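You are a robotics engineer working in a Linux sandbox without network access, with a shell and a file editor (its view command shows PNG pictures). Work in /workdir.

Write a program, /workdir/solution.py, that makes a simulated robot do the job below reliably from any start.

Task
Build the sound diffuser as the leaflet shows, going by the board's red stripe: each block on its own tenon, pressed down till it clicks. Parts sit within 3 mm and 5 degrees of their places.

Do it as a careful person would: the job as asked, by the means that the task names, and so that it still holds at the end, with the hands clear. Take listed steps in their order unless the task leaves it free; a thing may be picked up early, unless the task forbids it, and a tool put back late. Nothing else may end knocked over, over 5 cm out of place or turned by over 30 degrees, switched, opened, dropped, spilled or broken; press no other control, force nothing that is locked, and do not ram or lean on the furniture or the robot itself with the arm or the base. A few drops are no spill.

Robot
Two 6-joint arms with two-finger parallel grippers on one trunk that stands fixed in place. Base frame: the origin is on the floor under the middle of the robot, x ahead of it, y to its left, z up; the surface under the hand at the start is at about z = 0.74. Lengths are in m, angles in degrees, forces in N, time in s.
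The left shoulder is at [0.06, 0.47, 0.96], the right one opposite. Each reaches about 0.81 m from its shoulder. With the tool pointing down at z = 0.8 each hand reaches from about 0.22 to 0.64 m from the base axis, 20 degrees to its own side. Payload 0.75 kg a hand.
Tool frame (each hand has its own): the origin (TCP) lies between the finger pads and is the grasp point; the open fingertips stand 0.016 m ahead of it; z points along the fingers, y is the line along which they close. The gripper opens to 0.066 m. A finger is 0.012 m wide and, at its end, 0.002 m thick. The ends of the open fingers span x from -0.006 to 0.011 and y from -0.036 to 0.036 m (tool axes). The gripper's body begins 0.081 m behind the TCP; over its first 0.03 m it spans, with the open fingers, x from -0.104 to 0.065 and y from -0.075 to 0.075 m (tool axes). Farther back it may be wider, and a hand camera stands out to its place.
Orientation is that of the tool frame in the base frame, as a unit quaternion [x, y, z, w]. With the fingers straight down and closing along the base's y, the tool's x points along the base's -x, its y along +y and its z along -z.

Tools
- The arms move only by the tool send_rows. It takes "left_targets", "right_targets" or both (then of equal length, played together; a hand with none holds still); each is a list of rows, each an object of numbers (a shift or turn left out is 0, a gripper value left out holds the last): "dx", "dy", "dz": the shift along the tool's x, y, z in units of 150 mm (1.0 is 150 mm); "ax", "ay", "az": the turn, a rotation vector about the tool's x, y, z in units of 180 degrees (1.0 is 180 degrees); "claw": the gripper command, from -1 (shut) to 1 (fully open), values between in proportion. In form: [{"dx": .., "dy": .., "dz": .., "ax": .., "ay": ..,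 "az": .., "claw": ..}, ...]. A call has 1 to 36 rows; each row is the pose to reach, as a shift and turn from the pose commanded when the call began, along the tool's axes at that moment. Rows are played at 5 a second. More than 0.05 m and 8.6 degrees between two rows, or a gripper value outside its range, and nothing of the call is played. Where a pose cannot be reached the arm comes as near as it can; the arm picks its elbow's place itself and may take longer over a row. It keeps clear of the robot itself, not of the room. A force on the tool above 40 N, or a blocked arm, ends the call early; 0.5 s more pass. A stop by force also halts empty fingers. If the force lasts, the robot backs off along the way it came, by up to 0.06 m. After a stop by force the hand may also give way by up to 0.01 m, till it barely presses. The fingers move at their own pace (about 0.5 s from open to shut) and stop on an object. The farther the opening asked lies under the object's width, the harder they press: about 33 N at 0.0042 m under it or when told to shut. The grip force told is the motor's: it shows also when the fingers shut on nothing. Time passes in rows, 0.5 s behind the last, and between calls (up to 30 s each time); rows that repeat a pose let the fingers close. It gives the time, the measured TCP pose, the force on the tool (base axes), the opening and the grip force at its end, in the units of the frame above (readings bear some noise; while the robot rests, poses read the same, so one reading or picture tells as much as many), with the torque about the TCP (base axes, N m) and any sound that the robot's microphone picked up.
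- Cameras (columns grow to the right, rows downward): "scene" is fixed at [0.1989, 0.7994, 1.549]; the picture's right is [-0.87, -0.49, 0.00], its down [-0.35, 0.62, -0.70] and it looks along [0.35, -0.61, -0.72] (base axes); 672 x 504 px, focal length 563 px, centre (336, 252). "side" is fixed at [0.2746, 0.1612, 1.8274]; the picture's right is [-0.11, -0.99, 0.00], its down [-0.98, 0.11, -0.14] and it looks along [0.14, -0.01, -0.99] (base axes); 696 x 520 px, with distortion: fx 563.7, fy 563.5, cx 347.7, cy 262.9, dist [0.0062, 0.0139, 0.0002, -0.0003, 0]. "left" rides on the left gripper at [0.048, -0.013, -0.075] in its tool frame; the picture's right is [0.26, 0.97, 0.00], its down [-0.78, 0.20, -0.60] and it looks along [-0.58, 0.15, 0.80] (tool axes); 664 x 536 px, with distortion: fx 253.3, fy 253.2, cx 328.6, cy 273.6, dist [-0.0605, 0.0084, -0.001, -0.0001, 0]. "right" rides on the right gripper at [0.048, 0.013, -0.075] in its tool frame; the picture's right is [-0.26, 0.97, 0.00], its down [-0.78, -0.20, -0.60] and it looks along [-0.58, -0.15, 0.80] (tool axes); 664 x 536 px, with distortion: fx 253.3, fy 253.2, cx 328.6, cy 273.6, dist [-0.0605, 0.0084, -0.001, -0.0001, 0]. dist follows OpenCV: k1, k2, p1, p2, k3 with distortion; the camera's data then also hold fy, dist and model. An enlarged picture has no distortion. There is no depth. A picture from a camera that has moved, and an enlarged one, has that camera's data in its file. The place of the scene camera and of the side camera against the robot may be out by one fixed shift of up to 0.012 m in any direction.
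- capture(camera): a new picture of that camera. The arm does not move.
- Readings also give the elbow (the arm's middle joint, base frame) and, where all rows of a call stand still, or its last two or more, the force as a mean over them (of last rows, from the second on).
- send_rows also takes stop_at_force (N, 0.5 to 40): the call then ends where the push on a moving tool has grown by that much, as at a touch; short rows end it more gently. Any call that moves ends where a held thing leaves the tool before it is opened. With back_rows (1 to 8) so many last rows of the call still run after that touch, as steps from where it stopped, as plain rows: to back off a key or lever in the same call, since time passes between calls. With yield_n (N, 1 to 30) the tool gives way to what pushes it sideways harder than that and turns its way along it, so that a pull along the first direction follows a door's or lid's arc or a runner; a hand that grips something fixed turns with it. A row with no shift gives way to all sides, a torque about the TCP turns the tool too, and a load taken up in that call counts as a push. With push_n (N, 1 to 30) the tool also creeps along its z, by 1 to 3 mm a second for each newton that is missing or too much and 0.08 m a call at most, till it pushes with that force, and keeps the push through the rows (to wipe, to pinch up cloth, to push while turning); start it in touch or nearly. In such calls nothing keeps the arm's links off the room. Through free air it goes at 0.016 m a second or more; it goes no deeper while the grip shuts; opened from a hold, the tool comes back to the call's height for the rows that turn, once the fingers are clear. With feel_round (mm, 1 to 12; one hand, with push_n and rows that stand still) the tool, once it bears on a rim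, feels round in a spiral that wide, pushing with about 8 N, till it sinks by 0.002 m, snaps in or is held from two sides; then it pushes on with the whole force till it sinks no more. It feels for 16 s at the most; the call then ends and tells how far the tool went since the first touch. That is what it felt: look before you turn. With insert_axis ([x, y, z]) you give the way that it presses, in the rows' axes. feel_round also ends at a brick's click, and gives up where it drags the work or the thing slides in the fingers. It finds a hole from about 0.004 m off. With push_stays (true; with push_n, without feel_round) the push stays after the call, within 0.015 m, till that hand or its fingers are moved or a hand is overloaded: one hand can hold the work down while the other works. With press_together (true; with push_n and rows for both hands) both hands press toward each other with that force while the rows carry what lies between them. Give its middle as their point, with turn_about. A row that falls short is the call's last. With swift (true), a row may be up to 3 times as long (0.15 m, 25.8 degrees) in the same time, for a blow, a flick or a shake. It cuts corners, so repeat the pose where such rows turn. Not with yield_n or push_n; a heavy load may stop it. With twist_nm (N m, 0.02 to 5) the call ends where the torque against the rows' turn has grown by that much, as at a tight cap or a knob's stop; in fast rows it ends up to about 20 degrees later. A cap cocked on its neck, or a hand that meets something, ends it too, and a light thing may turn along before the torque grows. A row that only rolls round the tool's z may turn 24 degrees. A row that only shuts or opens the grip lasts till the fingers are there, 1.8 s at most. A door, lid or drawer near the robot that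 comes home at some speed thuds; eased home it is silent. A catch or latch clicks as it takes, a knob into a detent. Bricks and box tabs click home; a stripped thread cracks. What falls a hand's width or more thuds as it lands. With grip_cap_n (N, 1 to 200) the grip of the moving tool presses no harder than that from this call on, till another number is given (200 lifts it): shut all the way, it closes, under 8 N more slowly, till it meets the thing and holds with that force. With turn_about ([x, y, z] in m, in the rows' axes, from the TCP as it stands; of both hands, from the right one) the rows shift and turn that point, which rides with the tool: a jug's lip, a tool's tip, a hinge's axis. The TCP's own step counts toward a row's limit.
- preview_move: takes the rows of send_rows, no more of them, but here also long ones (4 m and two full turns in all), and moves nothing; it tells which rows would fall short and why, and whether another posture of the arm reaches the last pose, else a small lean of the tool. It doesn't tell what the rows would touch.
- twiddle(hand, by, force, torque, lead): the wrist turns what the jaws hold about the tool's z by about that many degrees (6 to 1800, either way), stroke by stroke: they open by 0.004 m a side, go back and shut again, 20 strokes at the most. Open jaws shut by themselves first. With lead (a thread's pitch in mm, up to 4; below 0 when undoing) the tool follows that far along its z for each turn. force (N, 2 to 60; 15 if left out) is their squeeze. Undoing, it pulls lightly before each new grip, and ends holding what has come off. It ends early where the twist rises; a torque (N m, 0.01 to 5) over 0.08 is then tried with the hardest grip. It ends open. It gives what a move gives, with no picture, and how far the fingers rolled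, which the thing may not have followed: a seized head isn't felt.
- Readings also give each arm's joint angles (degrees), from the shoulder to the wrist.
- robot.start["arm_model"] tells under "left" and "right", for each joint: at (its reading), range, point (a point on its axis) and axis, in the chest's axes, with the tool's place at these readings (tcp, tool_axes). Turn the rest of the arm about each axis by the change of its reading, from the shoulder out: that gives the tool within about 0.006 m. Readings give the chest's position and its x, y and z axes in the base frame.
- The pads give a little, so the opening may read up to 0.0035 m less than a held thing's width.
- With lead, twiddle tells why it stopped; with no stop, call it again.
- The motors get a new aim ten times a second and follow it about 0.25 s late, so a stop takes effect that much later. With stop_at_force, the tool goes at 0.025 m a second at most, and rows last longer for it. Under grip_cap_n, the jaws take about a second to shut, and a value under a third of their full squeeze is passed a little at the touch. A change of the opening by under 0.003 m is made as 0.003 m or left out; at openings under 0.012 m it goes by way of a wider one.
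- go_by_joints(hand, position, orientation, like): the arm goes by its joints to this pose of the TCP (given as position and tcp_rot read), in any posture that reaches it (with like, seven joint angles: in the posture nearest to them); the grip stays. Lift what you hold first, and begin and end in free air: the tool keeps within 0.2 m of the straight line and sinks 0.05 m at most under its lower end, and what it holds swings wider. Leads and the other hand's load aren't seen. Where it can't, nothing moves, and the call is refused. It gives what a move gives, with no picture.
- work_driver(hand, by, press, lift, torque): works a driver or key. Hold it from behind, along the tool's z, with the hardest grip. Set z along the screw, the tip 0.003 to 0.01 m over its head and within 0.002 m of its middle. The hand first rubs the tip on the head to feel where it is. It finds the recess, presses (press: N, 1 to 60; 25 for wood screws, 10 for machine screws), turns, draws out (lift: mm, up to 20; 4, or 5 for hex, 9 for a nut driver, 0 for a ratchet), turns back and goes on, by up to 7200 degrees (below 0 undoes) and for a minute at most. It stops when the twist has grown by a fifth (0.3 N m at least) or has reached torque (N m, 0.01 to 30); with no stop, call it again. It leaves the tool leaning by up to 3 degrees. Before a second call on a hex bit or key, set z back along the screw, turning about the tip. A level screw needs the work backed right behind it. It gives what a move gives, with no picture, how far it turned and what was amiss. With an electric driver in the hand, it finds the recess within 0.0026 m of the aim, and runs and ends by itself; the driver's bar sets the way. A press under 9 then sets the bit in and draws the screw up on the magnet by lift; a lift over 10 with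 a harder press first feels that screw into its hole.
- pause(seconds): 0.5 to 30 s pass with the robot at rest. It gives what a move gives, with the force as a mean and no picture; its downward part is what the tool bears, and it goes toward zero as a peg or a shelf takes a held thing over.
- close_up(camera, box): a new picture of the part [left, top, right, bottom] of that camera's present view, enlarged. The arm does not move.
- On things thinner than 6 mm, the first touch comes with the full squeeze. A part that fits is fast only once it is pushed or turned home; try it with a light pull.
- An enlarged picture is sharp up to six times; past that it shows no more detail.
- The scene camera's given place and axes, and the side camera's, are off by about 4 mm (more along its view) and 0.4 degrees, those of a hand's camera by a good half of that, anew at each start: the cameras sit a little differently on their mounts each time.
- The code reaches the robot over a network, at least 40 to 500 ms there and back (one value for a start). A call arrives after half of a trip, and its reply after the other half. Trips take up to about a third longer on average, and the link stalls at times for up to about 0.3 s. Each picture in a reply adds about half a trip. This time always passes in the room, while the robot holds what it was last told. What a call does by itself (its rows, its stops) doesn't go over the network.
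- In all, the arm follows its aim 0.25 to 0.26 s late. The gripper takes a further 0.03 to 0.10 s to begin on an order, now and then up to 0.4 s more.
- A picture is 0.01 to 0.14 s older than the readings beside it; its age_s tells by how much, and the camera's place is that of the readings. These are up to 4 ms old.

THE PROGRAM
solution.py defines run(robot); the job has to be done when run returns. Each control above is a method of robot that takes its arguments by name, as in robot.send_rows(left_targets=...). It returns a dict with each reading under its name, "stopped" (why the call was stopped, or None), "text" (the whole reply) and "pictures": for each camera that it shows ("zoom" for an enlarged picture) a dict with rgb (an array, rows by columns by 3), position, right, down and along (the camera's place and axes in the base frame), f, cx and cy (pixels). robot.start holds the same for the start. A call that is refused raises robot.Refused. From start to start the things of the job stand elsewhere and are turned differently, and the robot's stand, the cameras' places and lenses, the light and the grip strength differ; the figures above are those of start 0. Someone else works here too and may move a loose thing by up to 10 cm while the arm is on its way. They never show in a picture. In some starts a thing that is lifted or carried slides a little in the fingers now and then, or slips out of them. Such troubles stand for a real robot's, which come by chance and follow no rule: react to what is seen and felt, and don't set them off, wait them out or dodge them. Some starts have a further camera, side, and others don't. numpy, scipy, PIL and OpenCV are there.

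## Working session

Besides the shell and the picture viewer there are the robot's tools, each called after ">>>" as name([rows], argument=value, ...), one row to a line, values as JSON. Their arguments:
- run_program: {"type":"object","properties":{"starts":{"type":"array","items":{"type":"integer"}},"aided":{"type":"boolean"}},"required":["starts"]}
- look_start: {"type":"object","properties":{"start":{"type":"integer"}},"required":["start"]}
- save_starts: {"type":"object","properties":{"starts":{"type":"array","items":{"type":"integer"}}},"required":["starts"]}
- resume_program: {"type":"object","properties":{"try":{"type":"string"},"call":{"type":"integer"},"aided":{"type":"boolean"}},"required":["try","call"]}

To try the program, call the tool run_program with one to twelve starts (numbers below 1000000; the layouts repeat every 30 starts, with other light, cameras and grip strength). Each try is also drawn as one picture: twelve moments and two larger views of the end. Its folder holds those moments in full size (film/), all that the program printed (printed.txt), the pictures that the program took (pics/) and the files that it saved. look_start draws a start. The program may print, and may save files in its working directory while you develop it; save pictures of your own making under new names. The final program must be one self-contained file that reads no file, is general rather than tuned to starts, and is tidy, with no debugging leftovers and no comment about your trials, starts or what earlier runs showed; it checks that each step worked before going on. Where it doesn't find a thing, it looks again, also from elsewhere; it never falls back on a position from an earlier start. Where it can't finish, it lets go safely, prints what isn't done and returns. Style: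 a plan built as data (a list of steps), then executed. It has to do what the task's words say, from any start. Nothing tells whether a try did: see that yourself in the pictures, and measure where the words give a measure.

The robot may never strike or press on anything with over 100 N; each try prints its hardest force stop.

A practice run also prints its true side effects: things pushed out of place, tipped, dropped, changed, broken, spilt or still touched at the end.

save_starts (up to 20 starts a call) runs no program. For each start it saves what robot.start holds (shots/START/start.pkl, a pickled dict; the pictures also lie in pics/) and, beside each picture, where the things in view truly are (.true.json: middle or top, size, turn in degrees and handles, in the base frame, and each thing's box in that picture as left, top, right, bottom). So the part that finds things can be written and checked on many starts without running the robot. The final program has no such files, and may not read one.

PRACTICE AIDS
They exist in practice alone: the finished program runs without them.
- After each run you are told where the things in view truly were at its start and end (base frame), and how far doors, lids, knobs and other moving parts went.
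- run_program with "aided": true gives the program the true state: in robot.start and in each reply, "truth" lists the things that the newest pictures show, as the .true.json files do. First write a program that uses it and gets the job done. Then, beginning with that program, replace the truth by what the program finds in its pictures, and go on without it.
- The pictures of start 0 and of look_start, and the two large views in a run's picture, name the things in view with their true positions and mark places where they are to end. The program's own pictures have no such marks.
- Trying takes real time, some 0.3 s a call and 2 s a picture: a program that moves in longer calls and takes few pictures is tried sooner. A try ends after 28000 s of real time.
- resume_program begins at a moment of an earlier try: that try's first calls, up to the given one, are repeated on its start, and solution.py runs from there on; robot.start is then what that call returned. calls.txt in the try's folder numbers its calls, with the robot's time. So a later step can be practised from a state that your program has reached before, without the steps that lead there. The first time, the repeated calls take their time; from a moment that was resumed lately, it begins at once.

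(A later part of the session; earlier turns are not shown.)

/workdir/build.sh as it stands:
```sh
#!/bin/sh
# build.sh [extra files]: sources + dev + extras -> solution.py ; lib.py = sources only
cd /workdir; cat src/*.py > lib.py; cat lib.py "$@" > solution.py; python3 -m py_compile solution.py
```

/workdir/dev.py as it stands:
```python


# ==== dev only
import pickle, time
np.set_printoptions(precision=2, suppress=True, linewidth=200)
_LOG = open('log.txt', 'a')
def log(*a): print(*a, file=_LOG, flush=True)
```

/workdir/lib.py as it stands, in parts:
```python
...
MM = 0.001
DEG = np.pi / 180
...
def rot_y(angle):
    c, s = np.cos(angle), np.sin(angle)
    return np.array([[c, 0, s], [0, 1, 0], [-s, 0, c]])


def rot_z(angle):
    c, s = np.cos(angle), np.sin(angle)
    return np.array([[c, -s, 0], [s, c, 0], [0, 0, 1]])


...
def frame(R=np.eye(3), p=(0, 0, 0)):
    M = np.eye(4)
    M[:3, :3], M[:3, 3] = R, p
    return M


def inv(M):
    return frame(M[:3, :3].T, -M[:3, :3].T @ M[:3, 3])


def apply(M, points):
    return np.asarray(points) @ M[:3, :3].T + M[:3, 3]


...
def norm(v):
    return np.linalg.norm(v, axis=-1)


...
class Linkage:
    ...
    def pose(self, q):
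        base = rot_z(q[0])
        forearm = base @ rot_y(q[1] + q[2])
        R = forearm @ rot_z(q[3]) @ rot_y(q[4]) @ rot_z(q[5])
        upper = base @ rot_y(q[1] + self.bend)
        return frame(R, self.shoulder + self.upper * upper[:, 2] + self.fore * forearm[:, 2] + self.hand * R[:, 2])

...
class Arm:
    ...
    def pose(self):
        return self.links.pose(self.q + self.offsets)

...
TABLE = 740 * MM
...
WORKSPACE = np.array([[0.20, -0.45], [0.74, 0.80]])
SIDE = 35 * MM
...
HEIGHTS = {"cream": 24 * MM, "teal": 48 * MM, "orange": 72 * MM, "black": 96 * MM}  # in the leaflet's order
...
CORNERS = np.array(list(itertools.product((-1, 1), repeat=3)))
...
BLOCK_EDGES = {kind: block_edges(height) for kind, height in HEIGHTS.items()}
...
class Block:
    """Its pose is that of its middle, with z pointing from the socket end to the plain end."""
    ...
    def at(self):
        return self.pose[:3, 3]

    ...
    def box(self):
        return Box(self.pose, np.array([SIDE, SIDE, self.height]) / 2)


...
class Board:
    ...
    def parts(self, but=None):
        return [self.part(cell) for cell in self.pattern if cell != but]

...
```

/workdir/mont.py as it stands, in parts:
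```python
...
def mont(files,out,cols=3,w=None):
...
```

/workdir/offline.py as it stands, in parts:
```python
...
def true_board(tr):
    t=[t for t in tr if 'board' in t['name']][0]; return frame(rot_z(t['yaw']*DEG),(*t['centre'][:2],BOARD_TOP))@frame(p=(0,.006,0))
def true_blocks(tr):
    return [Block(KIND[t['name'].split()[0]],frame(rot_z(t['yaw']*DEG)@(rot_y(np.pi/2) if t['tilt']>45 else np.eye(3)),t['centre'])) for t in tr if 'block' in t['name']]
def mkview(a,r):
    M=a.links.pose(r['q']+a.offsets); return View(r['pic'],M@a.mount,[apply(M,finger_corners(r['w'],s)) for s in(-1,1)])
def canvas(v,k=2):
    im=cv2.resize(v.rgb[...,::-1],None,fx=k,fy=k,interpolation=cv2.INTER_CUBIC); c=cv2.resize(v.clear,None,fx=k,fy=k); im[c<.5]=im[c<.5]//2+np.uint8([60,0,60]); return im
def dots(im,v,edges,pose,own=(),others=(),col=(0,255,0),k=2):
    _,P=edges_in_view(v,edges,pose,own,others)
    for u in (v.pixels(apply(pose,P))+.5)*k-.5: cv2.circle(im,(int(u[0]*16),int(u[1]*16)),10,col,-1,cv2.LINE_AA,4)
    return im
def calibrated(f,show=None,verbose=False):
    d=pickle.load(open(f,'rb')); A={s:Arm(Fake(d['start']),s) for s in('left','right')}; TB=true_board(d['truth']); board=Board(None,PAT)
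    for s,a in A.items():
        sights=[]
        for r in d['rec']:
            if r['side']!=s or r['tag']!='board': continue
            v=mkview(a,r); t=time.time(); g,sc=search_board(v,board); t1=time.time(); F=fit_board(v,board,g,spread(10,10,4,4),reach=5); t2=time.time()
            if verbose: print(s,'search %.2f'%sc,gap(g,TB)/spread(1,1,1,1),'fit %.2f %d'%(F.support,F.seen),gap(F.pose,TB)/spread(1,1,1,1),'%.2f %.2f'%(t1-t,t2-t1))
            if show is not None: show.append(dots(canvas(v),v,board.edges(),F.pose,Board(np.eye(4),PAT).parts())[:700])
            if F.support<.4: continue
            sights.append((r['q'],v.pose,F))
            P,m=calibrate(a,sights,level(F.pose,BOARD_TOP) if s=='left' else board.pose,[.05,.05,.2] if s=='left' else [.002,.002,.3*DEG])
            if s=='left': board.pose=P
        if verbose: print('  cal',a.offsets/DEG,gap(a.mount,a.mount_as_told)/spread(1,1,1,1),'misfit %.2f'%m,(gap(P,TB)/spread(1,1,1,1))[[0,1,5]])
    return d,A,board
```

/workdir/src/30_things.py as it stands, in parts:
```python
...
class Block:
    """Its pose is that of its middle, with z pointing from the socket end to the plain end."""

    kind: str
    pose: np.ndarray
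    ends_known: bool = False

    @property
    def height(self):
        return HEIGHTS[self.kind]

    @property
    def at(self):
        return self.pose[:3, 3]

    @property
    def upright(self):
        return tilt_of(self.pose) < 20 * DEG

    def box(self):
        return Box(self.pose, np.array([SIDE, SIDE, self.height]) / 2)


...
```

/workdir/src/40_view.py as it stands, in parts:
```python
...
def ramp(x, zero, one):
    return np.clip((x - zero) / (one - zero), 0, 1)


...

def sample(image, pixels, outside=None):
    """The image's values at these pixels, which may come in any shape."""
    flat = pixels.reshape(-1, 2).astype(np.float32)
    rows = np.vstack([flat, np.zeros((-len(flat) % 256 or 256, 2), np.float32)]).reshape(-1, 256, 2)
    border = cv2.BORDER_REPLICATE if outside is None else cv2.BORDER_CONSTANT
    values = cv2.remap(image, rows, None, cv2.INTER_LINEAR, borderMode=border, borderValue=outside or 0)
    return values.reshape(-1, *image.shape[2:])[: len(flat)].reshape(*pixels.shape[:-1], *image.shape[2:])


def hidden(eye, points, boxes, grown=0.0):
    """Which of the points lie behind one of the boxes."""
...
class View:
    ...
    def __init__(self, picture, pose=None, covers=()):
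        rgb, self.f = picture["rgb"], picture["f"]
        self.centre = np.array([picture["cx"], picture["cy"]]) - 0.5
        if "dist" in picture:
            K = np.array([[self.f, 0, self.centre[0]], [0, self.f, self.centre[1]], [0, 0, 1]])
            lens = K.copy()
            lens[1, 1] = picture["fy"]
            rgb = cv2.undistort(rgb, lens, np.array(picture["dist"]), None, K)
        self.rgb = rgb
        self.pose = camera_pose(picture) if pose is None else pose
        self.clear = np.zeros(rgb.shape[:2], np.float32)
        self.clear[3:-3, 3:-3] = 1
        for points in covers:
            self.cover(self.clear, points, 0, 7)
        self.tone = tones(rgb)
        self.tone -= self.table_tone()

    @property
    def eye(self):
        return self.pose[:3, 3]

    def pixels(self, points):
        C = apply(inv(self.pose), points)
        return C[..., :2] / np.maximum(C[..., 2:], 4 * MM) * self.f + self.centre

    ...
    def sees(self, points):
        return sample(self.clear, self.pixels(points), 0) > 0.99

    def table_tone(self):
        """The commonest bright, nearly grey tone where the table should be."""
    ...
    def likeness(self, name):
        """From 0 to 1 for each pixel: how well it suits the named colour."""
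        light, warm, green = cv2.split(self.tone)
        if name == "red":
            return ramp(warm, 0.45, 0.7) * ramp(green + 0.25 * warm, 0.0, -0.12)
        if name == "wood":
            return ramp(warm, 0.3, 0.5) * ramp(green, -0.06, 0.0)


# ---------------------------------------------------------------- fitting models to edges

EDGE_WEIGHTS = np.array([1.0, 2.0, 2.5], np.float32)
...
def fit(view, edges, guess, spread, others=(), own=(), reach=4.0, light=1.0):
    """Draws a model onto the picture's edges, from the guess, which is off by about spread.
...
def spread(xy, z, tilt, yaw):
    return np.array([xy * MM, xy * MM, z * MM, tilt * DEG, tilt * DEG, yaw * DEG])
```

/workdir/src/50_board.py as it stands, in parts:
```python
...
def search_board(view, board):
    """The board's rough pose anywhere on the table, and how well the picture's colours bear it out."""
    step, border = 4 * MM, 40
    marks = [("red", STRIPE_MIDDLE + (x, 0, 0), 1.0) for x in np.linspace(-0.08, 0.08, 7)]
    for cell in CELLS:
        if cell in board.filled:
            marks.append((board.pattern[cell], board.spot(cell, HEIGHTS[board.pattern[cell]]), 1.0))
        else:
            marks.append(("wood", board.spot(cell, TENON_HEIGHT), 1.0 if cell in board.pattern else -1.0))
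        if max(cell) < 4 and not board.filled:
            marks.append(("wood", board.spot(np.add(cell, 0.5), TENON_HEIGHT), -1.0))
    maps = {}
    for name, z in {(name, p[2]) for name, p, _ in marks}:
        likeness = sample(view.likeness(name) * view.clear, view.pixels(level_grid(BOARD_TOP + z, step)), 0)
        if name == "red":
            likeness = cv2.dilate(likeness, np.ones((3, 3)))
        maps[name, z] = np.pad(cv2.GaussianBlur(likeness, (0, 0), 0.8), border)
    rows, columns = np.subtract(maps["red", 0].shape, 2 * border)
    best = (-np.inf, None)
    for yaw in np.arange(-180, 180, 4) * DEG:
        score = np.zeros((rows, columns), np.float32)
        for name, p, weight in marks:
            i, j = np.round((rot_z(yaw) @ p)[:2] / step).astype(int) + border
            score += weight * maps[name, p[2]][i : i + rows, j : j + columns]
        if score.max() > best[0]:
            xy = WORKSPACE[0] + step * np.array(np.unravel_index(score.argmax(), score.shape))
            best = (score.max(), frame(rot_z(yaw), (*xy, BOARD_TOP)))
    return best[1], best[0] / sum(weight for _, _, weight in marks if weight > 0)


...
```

```bash
cd /workdir && python3 - <<'EOF'
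s=open('src/40_view.py').read()
a=s.index('        light, warm, green = cv2.split(self.tone)'); b=s.index('# ---------------------------------------------------------------- fitting')
s=s[:a]+'''        if name not in self.likenesses:
            self.likenesses[name] = COLOURS[name](*cv2.split(self.tone)) * self.clear
        return self.likenesses[name]

    def rectified(self, image, plane, step, size):
        """The image as laid on the plane's x and y, size pixels square round its origin."""
        C = (inv(self.pose) @ plane)[:3]
        K = np.array([[self.f, 0, self.centre[0]], [0, self.f, self.centre[1]], [0, 0, 1]])
        H = K @ np.c_[C[:, 0] * step, C[:, 1] * step, C[:, 3] - (C[:, 0] + C[:, 1]) * step * (size // 2)]
        return cv2.warpPerspective(image, H, (size, size), flags=cv2.INTER_LINEAR | cv2.WARP_INVERSE_MAP)


'''+s[b:]
s=s.replace('''        self.tone -= self.table_tone()
''','''        self.tone -= self.table_tone()
        self.likenesses = {}
''')
s=s.replace('''def sample(image''','''COLOURS = {
    "red": lambda light, warm, green: ramp(warm, 0.45, 0.7) * ramp(green, -0.15, -0.3),
    "wood": lambda light, warm, green: ramp(warm, 0.22, 0.38) * ramp(green, -0.06, 0.0),
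    "cream": lambda light, warm, green: ramp(warm, 0.1, 0.2) * ramp(warm - 0.15 * light, 0.54, 0.4) * ramp(light, -0.6, -0.3),
    "teal": lambda light, warm, green: ramp(green - 0.2 * warm, 0.04, 0.12),
    "orange": lambda light, warm, green: ramp(warm, 0.6, 0.8) * ramp(green, -0.3, -0.2),
    "black": lambda light, warm, green: ramp(light + 1.5 * np.maximum(warm - 0.14, 0), -0.05, -0.3) * ramp(green - 0.2 * warm, 0.1, 0.04),
}


def sample(image''')
open('src/40_view.py','w').write(s)
s=open('src/50_board.py').read()
s=s.replace("view.likeness(name) * view.clear","view.likeness(name)")
open('src/50_board.py','w').write(s)
EOF
cat > src/55_blocks.py <<'EOF'


# ---------------------------------------------------------------- finding blocks

LYING = rot_y(np.pi / 2)


def face_points(block, axis, sign, inset=4 * MM, count=5):
    """A grid of points on one of the block's faces."""
    half = block.box().half
    spans = [[sign * h] if i == axis else np.linspace(inset - h, h - inset, count) for i, h in enumerate(half)]
    return apply(block.pose, list(itertools.product(*spans)))


def top_points(block):
    axis = np.argmax(abs(block.pose[2, :3]))
    return face_points(block, axis, np.sign(block.pose[2, axis]))


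def slid(image, dx, dy):
    return cv2.warpAffine(image, np.array([[1.0, 0, -dx], [0, 1.0, -dy]]), image.shape[::-1])


def block_candidates(view, centre, radius, floor):
    """(score, block) for rectangles of the right colour and size at the heights of the blocks' upper faces."""
    step = 2.5 * MM
    size = int(2 * radius / step)
    levels = [(height, [(kind, SIDE, np.eye(3))]) for kind, height in HEIGHTS.items()]
    levels.append((SIDE, [(kind, height, LYING) for kind, height in HEIGHTS.items()]))
    found = []
    for rise, shapes in levels:
        best = {kind: np.zeros((2, size, size), np.float32) for kind, _, _ in shapes}
        for yaw in np.arange(0, 90, 6) * DEG:
            plane = frame(rot_z(yaw), (*centre[:2], floor + rise))
            tone = view.rectified(view.tone, plane, step, size)
            walls = []
            for dx, dy in ((1, 0), (0, 1)):
                change = cv2.blur(cv2.Sobel(tone, -1, dx, dy, ksize=1), (1 + 9 * dy, 1 + 9 * dx))
                power = cv2.transform(change * change, EDGE_WEIGHTS[None] ** 2)
                walls.append(cv2.log(power / (power + 0.3**2) + 0.03))
            for kind, length, posture in shapes:
                colour = view.rectified(view.likeness(kind), plane, step, size)
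                for quarter in range(1 + (length != SIDE)):
                    x, y = np.roll([length, SIDE], quarter) / step / 2
                    fill = cv2.blur(colour, (int(2 * x) - 2, int(2 * y) - 2))
                    if fill.max() < 0.5:
                        continue
                    sides = slid(walls[0], x, 0) + slid(walls[0], -x, 0) + slid(walls[1], 0, y) + slid(walls[1], 0, -y)
                    score = cv2.exp(sides / 4) * ramp(fill, 0.35, 0.85)
                    back = cv2.getRotationMatrix2D((size // 2, size // 2), -yaw / DEG, 1)
                    score = cv2.warpAffine(score, back, (size, size), flags=cv2.INTER_NEAREST)
                    better = score > best[kind][0]
                    best[kind][0][better], best[kind][1][better] = score[better], yaw + quarter * np.pi / 2
        for kind, _, posture in shapes:
            score, yaws = best[kind]
            for i, j in np.argwhere((score > 0.2) & (score == cv2.dilate(score, np.ones((7, 7))))):
                xy = centre[:2] + (np.array([j, i]) - size // 2) * step
                if np.all((xy > WORKSPACE[0]) & (xy < WORKSPACE[1])):
                    found.append((score[i, j], Block(kind, frame(rot_z(yaws[i, j]) @ posture, (*xy, floor + rise / 2)))))
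    return sorted(found, key=lambda item: -item[0])


def side_tone(view, block, others):
    """The middling tone of the block's upright faces, as far as they show; None if they hardly do."""
    points = []
    for axis, sign in itertools.product(range(3), (-1, 1)):
        face, normal = face_points(block, axis, sign), block.pose[:3, axis] * sign
        sight = view.eye - face.mean(0)
        if normal[2] < 0.7 and normal @ sight > 0.2 * norm(sight):
            points += list(face[view.sees(face) & ~hidden(view.eye, face, others, 2 * MM)])
    return np.median(sample(view.tone, view.pixels(np.array(points))), 0) if len(points) > 5 else None


def settle_ends(view, block, others=()):
    """Looks for the socket in the end that faces the camera, and turns the block's z to suit."""
    for sign in (-1, 1):
        sight = view.eye - apply(block.pose, (0, 0, sign * block.height / 2))
        middle, rim = face_points(block, 2, sign, 12 * MM), face_points(block, 2, sign, 4 * MM, 2)
        facing = sign * block.pose[:3, 2] @ sight / norm(sight)
        points = np.vstack([middle, rim])
        if facing < 0.35 or facing * view.f / norm(sight) < 400 or not view.sees(points).all() or hidden(view.eye, points, others).any():
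            continue
        shade = np.median(sample(view.tone, view.pixels(rim))[:, 0]) - np.percentile(sample(view.tone, view.pixels(middle))[:, 0], 30)
        block.shade = shade
        if shade > 0.22 or shade < 0.12:
            if (shade > 0.22) == (sign > 0):
                block.pose = block.pose @ frame(rot_y(np.pi))
            block.ends_known = True
        return


def overlap(one, other):
    """Whether two boxes take up much the same room."""
    inner = [np.vstack([apply(b.pose, CORNERS * (b.half - 6 * MM)), b.pose[:3, 3]]) for b in (one, other)]
    return any(np.all(abs(apply(inv(b.pose), p)) < b.half, axis=1).any() for b, p in zip((other, one), inner))


def find_blocks(view, centre, radius, known=(), floor=TABLE + 2 * MM):
    """The loose blocks that show within the radius; known are the boxes of things already accounted for."""
    blocks = []
    for score, block in block_candidates(view, centre, radius, floor):
        others = [*known, *(b.box() for b in blocks)]
        top = top_points(block)
        beyond = view.eye + (top - view.eye) * 3
        if not view.sees(top).all() or hidden(view.eye, beyond, [b for b in others if b.half[0] > 0.01]).mean() > 0.6 and score < 0.6:
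            continue
        if any(overlap(block.box(), box) for box in others):
            continue
        found = fit(view, BLOCK_EDGES[block.kind], block.pose, spread(4, 2.5, 1, 5), others, reach=3)
        block.pose = found.pose
        block.score, block.support, block.sides = score, found.support, side_tone(view, block, others)
        block.top = np.median(sample(view.tone, view.pixels(top_points(block))), 0)
        if found.support > 0.4:
            blocks.append(block)
    for block in blocks:
        settle_ends(view, block, [*known, *(b.box() for b in blocks if b is not block)])
    return blocks
EOF
./build.sh dev.py exp.py; cat > /tmp/a.py <<'EOF'
exec(open('/workdir/offline.py').read())
show=[]; COL=dict(cream=(255,255,255),teal=(255,255,0),orange=(0,255,255),black=(0,255,0))
for f in sorted(glob.glob('runs/014*/rec.pkl')):
    d,A,board=calibrated(f); D=board.pose@inv(true_board(d['truth'])); tb=true_blocks(d['truth'])
    for b in tb: b.pose=D@b.pose
    for r in d['rec']:
        if r['tag'] not in('tray','strip','lying'): continue
        a=A[r['side']]; v=mkview(a,r); M=a.links.pose(r['q']+a.offsets); ray=M[:3,:3]@[-np.sin(.2),0,np.cos(.2)]; c=v.eye+ray*(0.76-v.eye[2])/ray[2]
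        t=time.time(); bs=find_blocks(v,c,0.25,board.parts()); dt=time.time()-t
        im=canvas(v); bad=[]
        for b in bs:
            dots(im,v,BLOCK_EDGES[b.kind],b.pose,(),[o.box() for o in bs if o is not b],COL[b.kind])
            u=(v.pixels(b.at)*2).astype(int); cv2.putText(im,'%.2f %.2f'%(b.score,b.support),tuple(map(int,u)),0,.5,(0,0,255),2)
            m=[o for o in tb if o.kind==b.kind and norm(o.at-b.at)<.015]
            if not m and (b.kind!='black' or b.score<.6): bad.append((b.kind,b.at,round(float(b.score),2),round(b.support,2),b.top,b.sides))
        miss=[(o.kind,o.at) for o in tb if v.sees(top_points(o)).all() and norm(o.at[:2]-c[:2])<.22 and not any(o.kind==b.kind and norm(o.at-b.at)<.015 for b in bs)]
        print(f[5:16],r['side'],r['tag'],'%.2fs'%dt,len(bs),'min',np.min([[b.score,b.support] for b in bs] or [[0,0]],0),'BAD',bad,'MISS',miss,[(b.kind,round(float(b.shade),2)) for b in bs if hasattr(b,'shade') and (b.shade>.08 or not b.upright)])
        show.append(im[:760])
mont(show[:8]+show[-7:-6],'view/m.png',3,660)
EOF
python3 /tmp/a.py
```

```text
014_start32 left strip 0.66s 4 min [0.62 0.53] BAD [] MISS [] [('orange', 0.1)]
014_start32 left tray 0.66s 10 min [0.78 0.41] BAD [] MISS [] []
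014_start32 left tray 0.43s 6 min [0.31 0.44] BAD [('cream', array([0.52, 0.45, 0.76]), 0.67, 0.44, array([0.01, 0.42, 0.04], dtype=float32), array([-0.11, -0.54,  0.23], dtype=float32)), ('cream', array([0.53, 0.52, 0.76]), 0.31, 0.57, array([-0.11,  0.45,  0.04], dtype=float32), None)] MISS [] []
014_start32 right strip 0.44s 4 min [0.85 0.77] BAD [] MISS [] [('orange', 0.11)]
014_start32 right tray 0.43s 6 min [0.77 0.44] BAD [] MISS [] []
014_start32 right tray 0.65s 5 min [0.86 0.72] BAD [] MISS [] [('orange', 0.1)]
014_start32 right lying 0.94s 6 min [0.55 0.44] BAD [('teal', array([ 0.55, -0.06,  0.76]), 0.84, 0.45, array([-0.27, -0.48,  0.23], dtype=float32), array([-0.99, -0.29,  0.21], dtype=float32)), ('black', array([ 0.56, -0.02,  0.76]), 0.55, 0.44, array([-1.01,  0.09,  0.01], dtype=float32), array([-0.41,  0.13,  0.01], dtype=float32))] MISS [('teal', array([ 0.54, -0.08,  0.77]))] [('teal', 0.75)]
014_start32 right lying 0.67s 3 min [0.71 0.78] BAD [] MISS [] [('cream', 0.09)]
014_start33 left strip 0.78s 1 min [0.83 0.62] BAD [] MISS [] []
014_start33 left tray 0.79s 10 min [0.24 0.41] BAD [('black', array([0.65, 0.59, 0.79]), 0.44, 0.69, array([-0.41,  0.02, -0.04], dtype=float32), array([-1.01,  0.39,  0.01], dtype=float32)), ('cream', array([0.74, 0.46, 0.76]), 0.44, 0.41, array([0.16, 0.17, 0.01], dtype=float32), array([0.1 , 0.16, 0.01], dtype=float32)), ('cream', array([0.72, 0.41, 0.75]), 0.24, 0.53, array([0.07, 0.16, 0.01], dtype=float32), array([-0.37,  0.04,  0.  ], dtype=float32))] MISS [('orange', array([0.58, 0.59, 0.78]))] [('cream', -0.12)]
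014_start33 left tray 0.56s 7 min [0.25 0.42] BAD [('cream', array([0.52, 0.55, 0.76]), 0.43, 0.42, array([-0.11,  0.42,  0.04], dtype=float32), None), ('cream', array([0.74, 0.46, 0.76]), 0.27, 0.45, array([0.24, 0.16, 0.01], dtype=float32), array([0.2 , 0.15, 0.01], dtype=float32)), ('cream', array([0.51, 0.62, 0.76]), 0.25, 0.54, array([-0.05,  0.45,  0.05], dtype=float32), None)] MISS [] [('cream', 0.0)]
014_start33 right strip 0.96s 3 min [0.8  0.75] BAD [] MISS [] []
014_start33 right tray 0.65s 8 min [0.59 0.42] BAD [('black', array([ 0.59, -0.12,  0.79]), 0.59, 0.74, array([-0.82,  0.12,  0.01], dtype=float32), array([-1.29,  0.28, -0.01], dtype=float32))] MISS [] [('orange', 0.09)]
014_start33 right tray 0.74s 4 min [0.86 0.73] BAD [] MISS [('orange', array([ 0.53, -0.05,  0.78]))] []
014_start37 left strip 0.57s 1 min [0.92 0.44] BAD [('teal', array([0.32, 0.06, 0.76]), 0.92, 0.44, array([-0.33, -0.66,  0.32], dtype=float32), array([-0.64, -0.29,  0.13], dtype=float32))] MISS [] []
014_start37 left tray 0.72s 10 min [0.21 0.42] BAD [('black', array([0.73, 0.47, 0.79]), 0.21, 0.42, array([-0.38,  0.22, -0.01], dtype=float32), array([ 0.02,  0.17, -0.  ], dtype=float32))] MISS [] []
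014_start37 left tray 0.57s 5 min [0.27 0.58] BAD [('cream', array([0.51, 0.71, 0.76]), 0.27, 0.58, array([-0.23,  0.43,  0.05], dtype=float32), None)] MISS [] []
014_start37 right strip 1.24s 1 min [0.86 0.65] BAD [('teal', array([0.33, 0.01, 0.75]), 0.86, 0.65, array([-0.26, -0.55,  0.25], dtype=float32), array([-1.09, -0.31,  0.18], dtype=float32))] MISS [('cream', array([0.38, 0.03, 0.75])), ('teal', array([0.32, 0.05, 0.76]))] []
014_start37 right tray 0.88s 9 min [0.36 0.46] BAD [('orange', array([0.61, 0.1 , 0.78]), 0.94, 0.69, array([-0.14,  1.06,  0.  ], dtype=float32), array([-0.71,  1.3 ,  0.05], dtype=float32)), ('orange', array([0.54, 0.03, 0.78]), 0.93, 0.73, array([-0.24,  1.09,  0.  ], dtype=float32), array([-0.71,  1.37,  0.07], dtype=float32)), ('orange', array([ 0.54, -0.04,  0.78]), 0.93, 0.67, array([-0.4 ,  1.2 ,  0.04], dtype=float32), array([-0.93,  1.37,  0.06], dtype=float32)), ('teal', array([0.54, 0.1 , 0.76]), 0.9, 0.74, array([-0.13, -0.52,  0.23], dtype=float32), array([-0.8 ,  0.01,  0.14], dtype=float32)), ('cream', array([0.48, 0.1 , 0.75]), 0.72, 0.66, array([0.35, 0.36, 0.05], dtype=float32), array([-0.34,  0.57,  0.07], dtype=float32)), ('cream', array([0.72, 0.16, 0.76]), 0.49, 0.53, array([-0.17,  0.32,  0.06], dtype=float32), array([-0.12,  0.1 , -0.01], dtype=float32)), ('orange', array([0.66, 0.11, 0.76]), 0.36, 0.46, array([-0.12,  1.09,  0.  ], dtype=float32), None)] MISS [('cream', array([0.47, 0.13, 0.76])), ('teal', array([0.53, 0.13, 0.77])), ('orange', array([0.53, 0.06, 0.78])), ('orange', array([ 0.53, -0.02,  0.78]))] [('orange', 0.11)]
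014_start37 right tray 0.80s 10 min [0.23 0.41] BAD [('orange', array([ 0.54, -0.03,  0.77]), 0.94, 0.89, array([-0.34,  1.13,  0.02], dtype=float32), array([-0.48,  1.29,  0.04], dtype=float32)), ('teal', array([0.54, 0.11, 0.75]), 0.94, 0.69, array([-0.07, -0.53,  0.23], dtype=float32), array([-0.59,  0.03,  0.15], dtype=float32)), ('orange', array([0.61, 0.11, 0.77]), 0.91, 0.6, array([-0.07,  0.98, -0.02], dtype=float32), array([-0.8 ,  1.16,  0.02], dtype=float32)), ('orange', array([0.54, 0.04, 0.77]), 0.91, 0.77, array([-0.13,  0.98, -0.03], dtype=float32), array([-0.68,  1.14,  0.01], dtype=float32)), ('cream', array([0.74, 0.32, 0.76]), 0.71, 0.42, array([-0.43,  0.09,  0.04], dtype=float32), array([-0.44,  0.37, -0.02], dtype=float32)), ('orange', array([0.58, 0.08, 0.77]), 0.68, 0.41, array([-0.77,  1.26,  0.04], dtype=float32), None), ('cream', array([0.57, 0.11, 0.76]), 0.28, 0.67, array([0.  , 0.47, 0.05], dtype=float32), None), ('cream', array([0.67, 0.12, 0.75]), 0.23, 0.57, array([-0.09,  0.49,  0.03], dtype=float32), None)] MISS [('teal', array([0.53, 0.13, 0.77])), ('orange', array([0.53, 0.06, 0.78])), ('orange', array([ 0.53, -0.02,  0.78])), ('orange', array([0.6 , 0.13, 0.78]))] [('orange', 0.31)]
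014_start37 right lying 0.81s 4 min [0.79 0.59] BAD [('cream', array([0.4 , 0.01, 0.75]), 0.88, 0.67, array([0.09, 0.36, 0.05], dtype=float32), array([-0.8 ,  0.34,  0.06], dtype=float32)), ('teal', array([0.34, 0.02, 0.76]), 0.88, 0.85, array([-0.69, -0.44,  0.24], dtype=float32), array([-1.09, -0.47,  0.22], dtype=float32)), ('orange', array([ 0.56, -0.04,  0.78]), 0.85, 0.65, array([-0.27,  1.2 ,  0.03], dtype=float32), array([-0.72,  1.44,  0.07], dtype=float32)), ('orange', array([0.57, 0.04, 0.78]), 0.79, 0.59, array([-0.36,  1.11,  0.02], dtype=float32), array([-0.62,  1.41,  0.07], dtype=float32))] MISS [('cream', array([0.38, 0.03, 0.75])), ('teal', array([0.32, 0.05, 0.76])), ('orange', array([0.53, 0.06, 0.78])), ('orange', array([ 0.53, -0.02,  0.78]))] []
014_start44 left strip 0.76s 2 min [0.67 0.54] BAD [] MISS [] [('orange', 0.09)]
014_start44 left tray 0.87s 9 min [0.26 0.4 ] BAD [('cream', array([0.41, 0.44, 0.76]), 0.26, 0.4, array([0.1 , 0.43, 0.04], dtype=float32), None)] MISS [] []
014_start44 left tray 0.65s 6 min [0.54 0.47] BAD [('cream', array([0.52, 0.54, 0.76]), 0.54, 0.47, array([-0.13,  0.42,  0.04], dtype=float32), None)] MISS [] []
014_start44 right strip 1.02s 3 min [0.85 0.65] BAD [] MISS [] []
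014_start44 right tray 0.81s 8 min [0.26 0.48] BAD [('cream', array([ 0.44, -0.15,  0.76]), 0.26, 0.48, array([-0.02,  0.46,  0.05], dtype=float32), None)] MISS [] [('orange', 0.1), ('cream', 0.09)]
014_start44 right tray 0.87s 5 min [0.71 0.73] BAD [] MISS [] [('orange', 0.09)]
014_start44 right lying 0.78s 8 min [0.41 0.41] BAD [('black', array([0.59, 0.09, 0.76]), 0.55, 0.41, array([-0.44,  0.07, -0.01], dtype=float32), None), ('black', array([0.47, 0.09, 0.76]), 0.52, 0.59, array([-0.9 ,  0.08,  0.  ], dtype=float32), array([-0.24,  0.11,  0.01], dtype=float32)), ('black', array([ 0.52, -0.  ,  0.79]), 0.41, 0.44, array([-0.25,  0.04, -0.02], dtype=float32), array([-0.89,  0.1 ,  0.04], dtype=float32))] MISS [] [('teal', 0.81), ('black', 0.4)]
```

View /workdir/view/m.png

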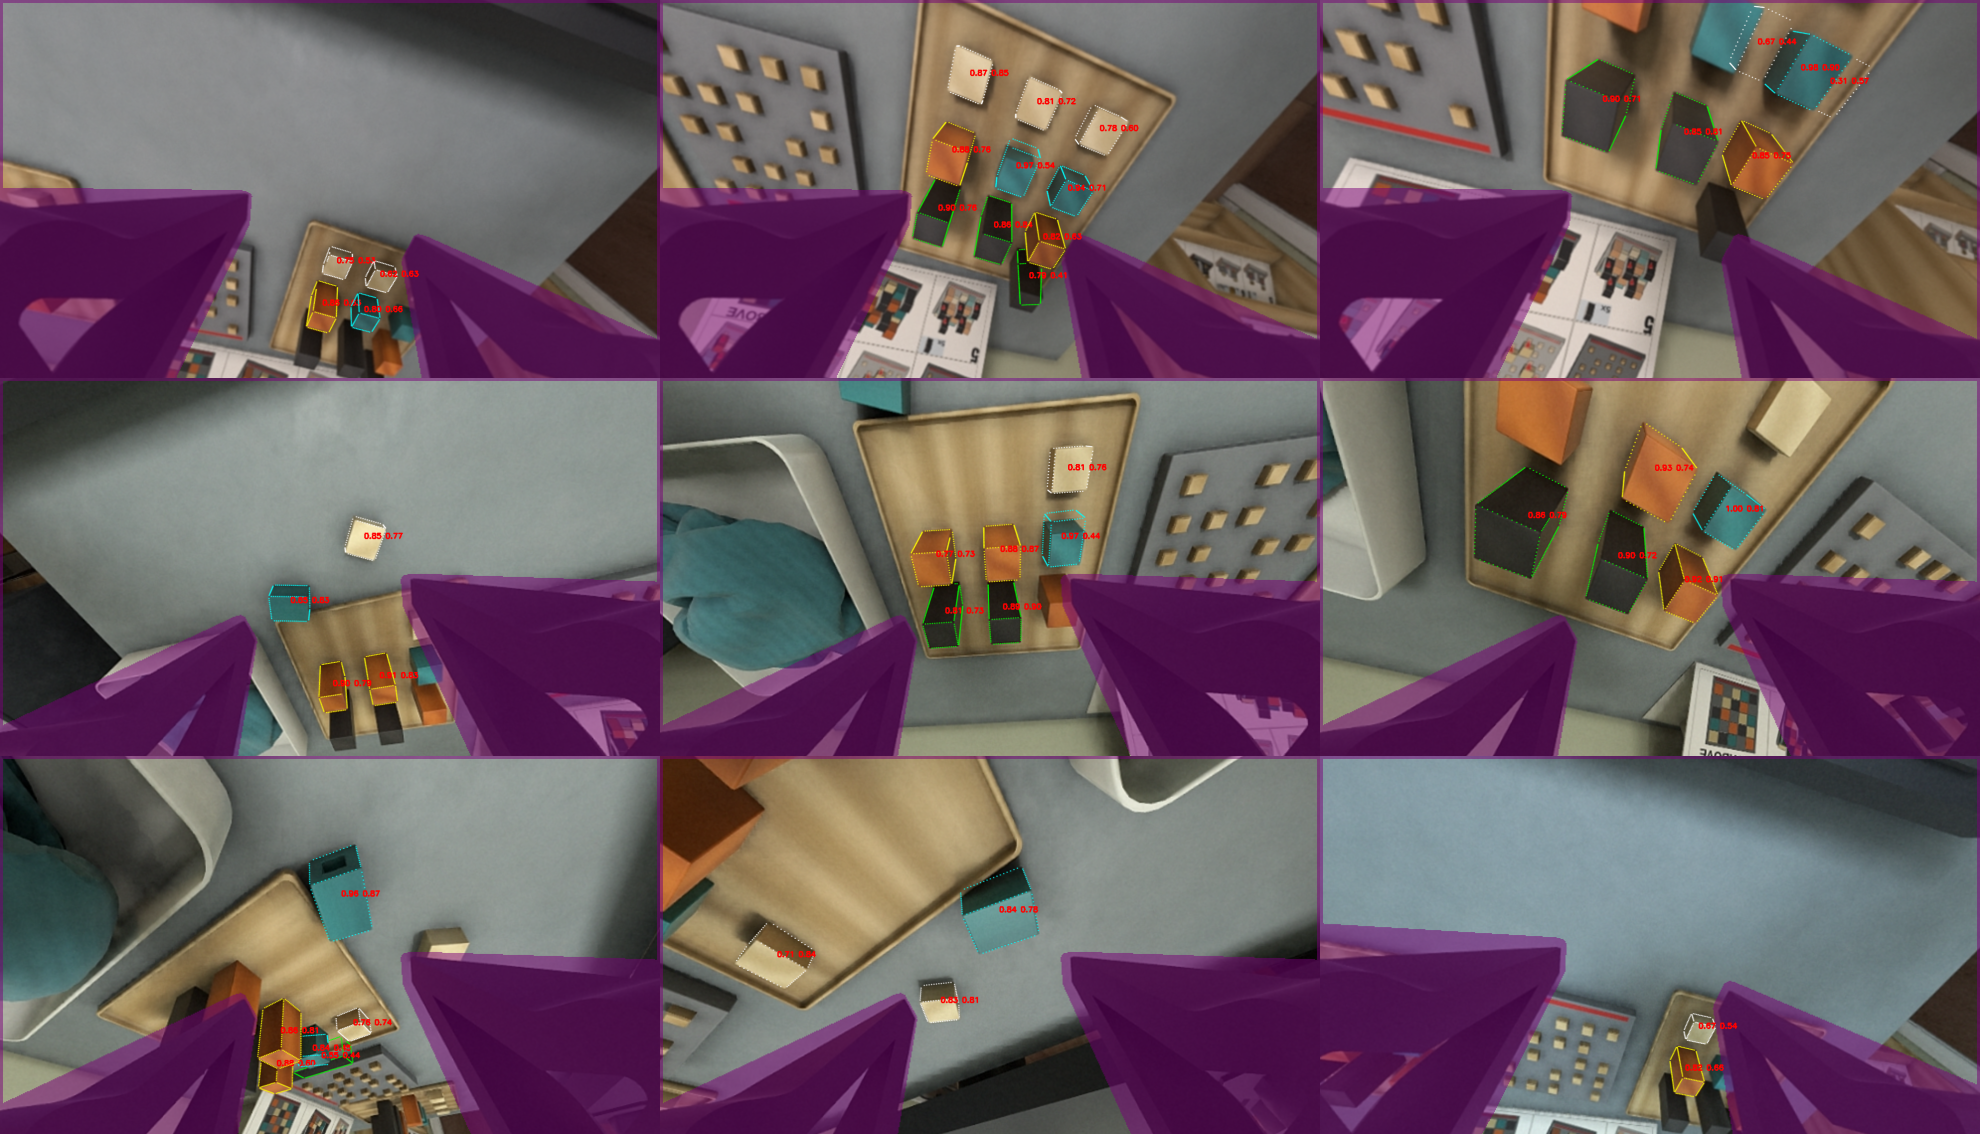

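```bash
cd /workdir && python3 - <<'EOF'
s=open('src/55_blocks.py').read()
a=s.index('def side_tone'); b=s.index('def settle_ends')
s=s[:a]+'''def looks_right(view, block, others):
    """From 0 to 1: whether the upper face is of one even, fitting colour and the other faces suit it."""
    rim = view.pixels(np.delete(top_points(block), [6, 7, 8, 11, 12, 13, 16, 17, 18], 0))
    light = sample(view.tone, rim)[:, 0]
    merit = ramp(np.ptp(np.percentile(light, [10, 90])), 0.5, 0.22) * ramp(sample(view.likeness(block.kind), rim).mean(), 0.3, 0.75)
    flanks = []
    for axis, sign in itertools.product(range(3), (-1, 1)):
        face, normal = face_points(block, axis, sign), block.pose[:3, axis] * sign
        sight = view.eye - face.mean(0)
        if normal[2] < 0.7 and normal @ sight > 0.2 * norm(sight):
            flanks += list(face[view.sees(face) & ~hidden(view.eye, face, others, 2 * MM)])
    if len(flanks) > 8:
        pixels = view.pixels(np.array(flanks))
        colour = sample(view.likeness("wood" if block.kind == "cream" else block.kind), pixels).mean()
        shade = np.median(light) - np.median(sample(view.tone, pixels)[:, 0])
        merit *= ramp(colour, -0.2, 0.5) * ramp(shade, -0.25, 0.15)
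    return merit


'''+s[b:]
a=s.index('def find_blocks')
s=s[:a]+'''def clash(view, one, other):
    """Whether the two cannot both be what the picture shows."""
    if norm(one.at - other.at) > 0.16:
        return False
    covered = max(hidden(view.eye, top_points(a), [b.box()]).mean() for a, b in ((one, other), (other, one)))
    return covered > 0.3 or overlap(one.box(), other.box())


def find_blocks(view, centre, radius, known=(), floor=TABLE + 2 * MM):
    """The loose blocks that show within the radius; known are the boxes of things already accounted for."""
    rivals = []
    for score, block in block_candidates(view, centre, radius, floor):
        top, sight = top_points(block), view.eye - block.at
        in_view = view.sees(top).all() and sight[2] > 0.5 * norm(sight) and hidden(view.eye, top, known).mean() < 0.2
        if in_view and not any(overlap(block.box(), box) for box in known) and looks_right(view, block, known) > 0.05:
            rivals.append((score, block))
    chosen = []
    for _ in range(2):  # the second time round, the blocks first chosen may hide parts of others
        ranked = []
        for score, rough in rivals[:40]:
            others = [*known, *(b.box() for b in chosen if not clash(view, b, rough))]
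            others = [box for box in others if norm(box.pose[:3, 3] - rough.at) < 0.16]
            found = fit(view, BLOCK_EDGES[rough.kind], rough.pose, spread(4, 2.5, 1, 5), others, reach=3)
            block = Block(rough.kind, found.pose)
            block.merit = np.sqrt(score) * ramp(found.support, 0.25, 0.75) * looks_right(view, block, others)
            ranked.append((block, score, rough))
        ranked.sort(key=lambda item: -item[0].merit)
        rivals, chosen = [(score, rough) for block, score, rough in ranked if block.merit > 0.08], []
        for block, _, _ in ranked:
            if block.merit > 0.3 and not any(clash(view, block, b) for b in chosen):
                chosen.append(block)
    for block in chosen:
        settle_ends(view, block, [*known, *(b.box() for b in chosen if b is not block)])
    return chosen
'''
s=s.replace("(score > 0.2) &","(score > 0.3) &")
open('src/55_blocks.py','w').write(s)
s=open('src/40_view.py').read()
s=s.replace("ramp(warm, 0.1, 0.2) * ramp(warm - 0.15 * light, 0.54, 0.4)","ramp(warm, 0.16, 0.24) * ramp(warm - 0.15 * light, 0.48, 0.38)")
open('src/40_view.py','w').write(s)
s=open('src/30_things.py').read()
s=s.replace("    ends_known: bool = False\n","    ends_known: bool = False\n    merit: float = 1.0  # how well the picture that last showed it bore it out\n")
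open('src/30_things.py','w').write(s)
EOF
./build.sh dev.py exp.py; cat > t_blocks.py <<'EOF'
exec(open('/workdir/offline.py').read())
show=[]; COL=dict(cream=(255,255,255),teal=(255,255,0),orange=(0,255,255),black=(0,255,0)); good=[]; T=[]
for f in sorted(glob.glob('runs/014*/rec.pkl')):
    d,A,board=calibrated(f); D=board.pose@inv(true_board(d['truth'])); tb=true_blocks(d['truth'])
    for b in tb: b.pose=D@b.pose
    for r in d['rec']:
        if r['tag'] not in('tray','strip','lying') or not A[r['side']].offsets.any(): continue
        a=A[r['side']]; v=mkview(a,r); M=a.links.pose(r['q']+a.offsets); ray=M[:3,:3]@[-np.sin(.2),0,np.cos(.2)]; c=v.eye+ray*(0.76-v.eye[2])/ray[2]
        t=time.time(); bs=find_blocks(v,c,0.25,board.parts()); T.append(time.time()-t)
        im=canvas(v); bad=[]
        for b in bs:
            dots(im,v,BLOCK_EDGES[b.kind],b.pose,(),[o.box() for o in bs if o is not b],COL[b.kind])
            u=(v.pixels(b.at)*2).astype(int); cv2.putText(im,'%.2f'%b.merit,tuple(map(int,u)),0,.6,(0,0,255),2)
            m=[o for o in tb if o.kind==b.kind and norm(o.at-b.at)<.015 and o.upright==(abs(b.pose[2,2])>.7)]
            if not m and (b.kind!='black' or not b.upright or b.merit<.5): bad.append((b.kind,str(b.at),round(float(b.merit),2),b.upright))
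            else: good.append(b.merit)
        miss=[(o.kind,str(o.at)) for o in tb if v.sees(top_points(o)).all() and norm(o.at[:2]-c[:2])<.2 and not any(o.kind==b.kind and norm(o.at-b.at)<.015 for b in bs)]
        if bad or miss: print(f[5:16],r['side'],r['tag'],'BAD',bad,'MISS',miss); show.append(im[:760])
print('time',np.mean(T),'merit',len(good),np.percentile(good,[0,5,25,50]))
if show: mont(show[:6],'view/m.png',3,660)
EOF
python3 t_blocks.py
```

```text
014_start33 left tray BAD [] MISS [('orange', '[0.58 0.59 0.78]')]
014_start33 right tray BAD [] MISS [('orange', '[ 0.53 -0.05  0.78]')]
014_start37 left strip BAD [('teal', '[0.32 0.06 0.76]', 0.36, np.True_)] MISS []
time 0.6496936579545339 merit 113 [0.48 0.68 0.86 0.93]
```

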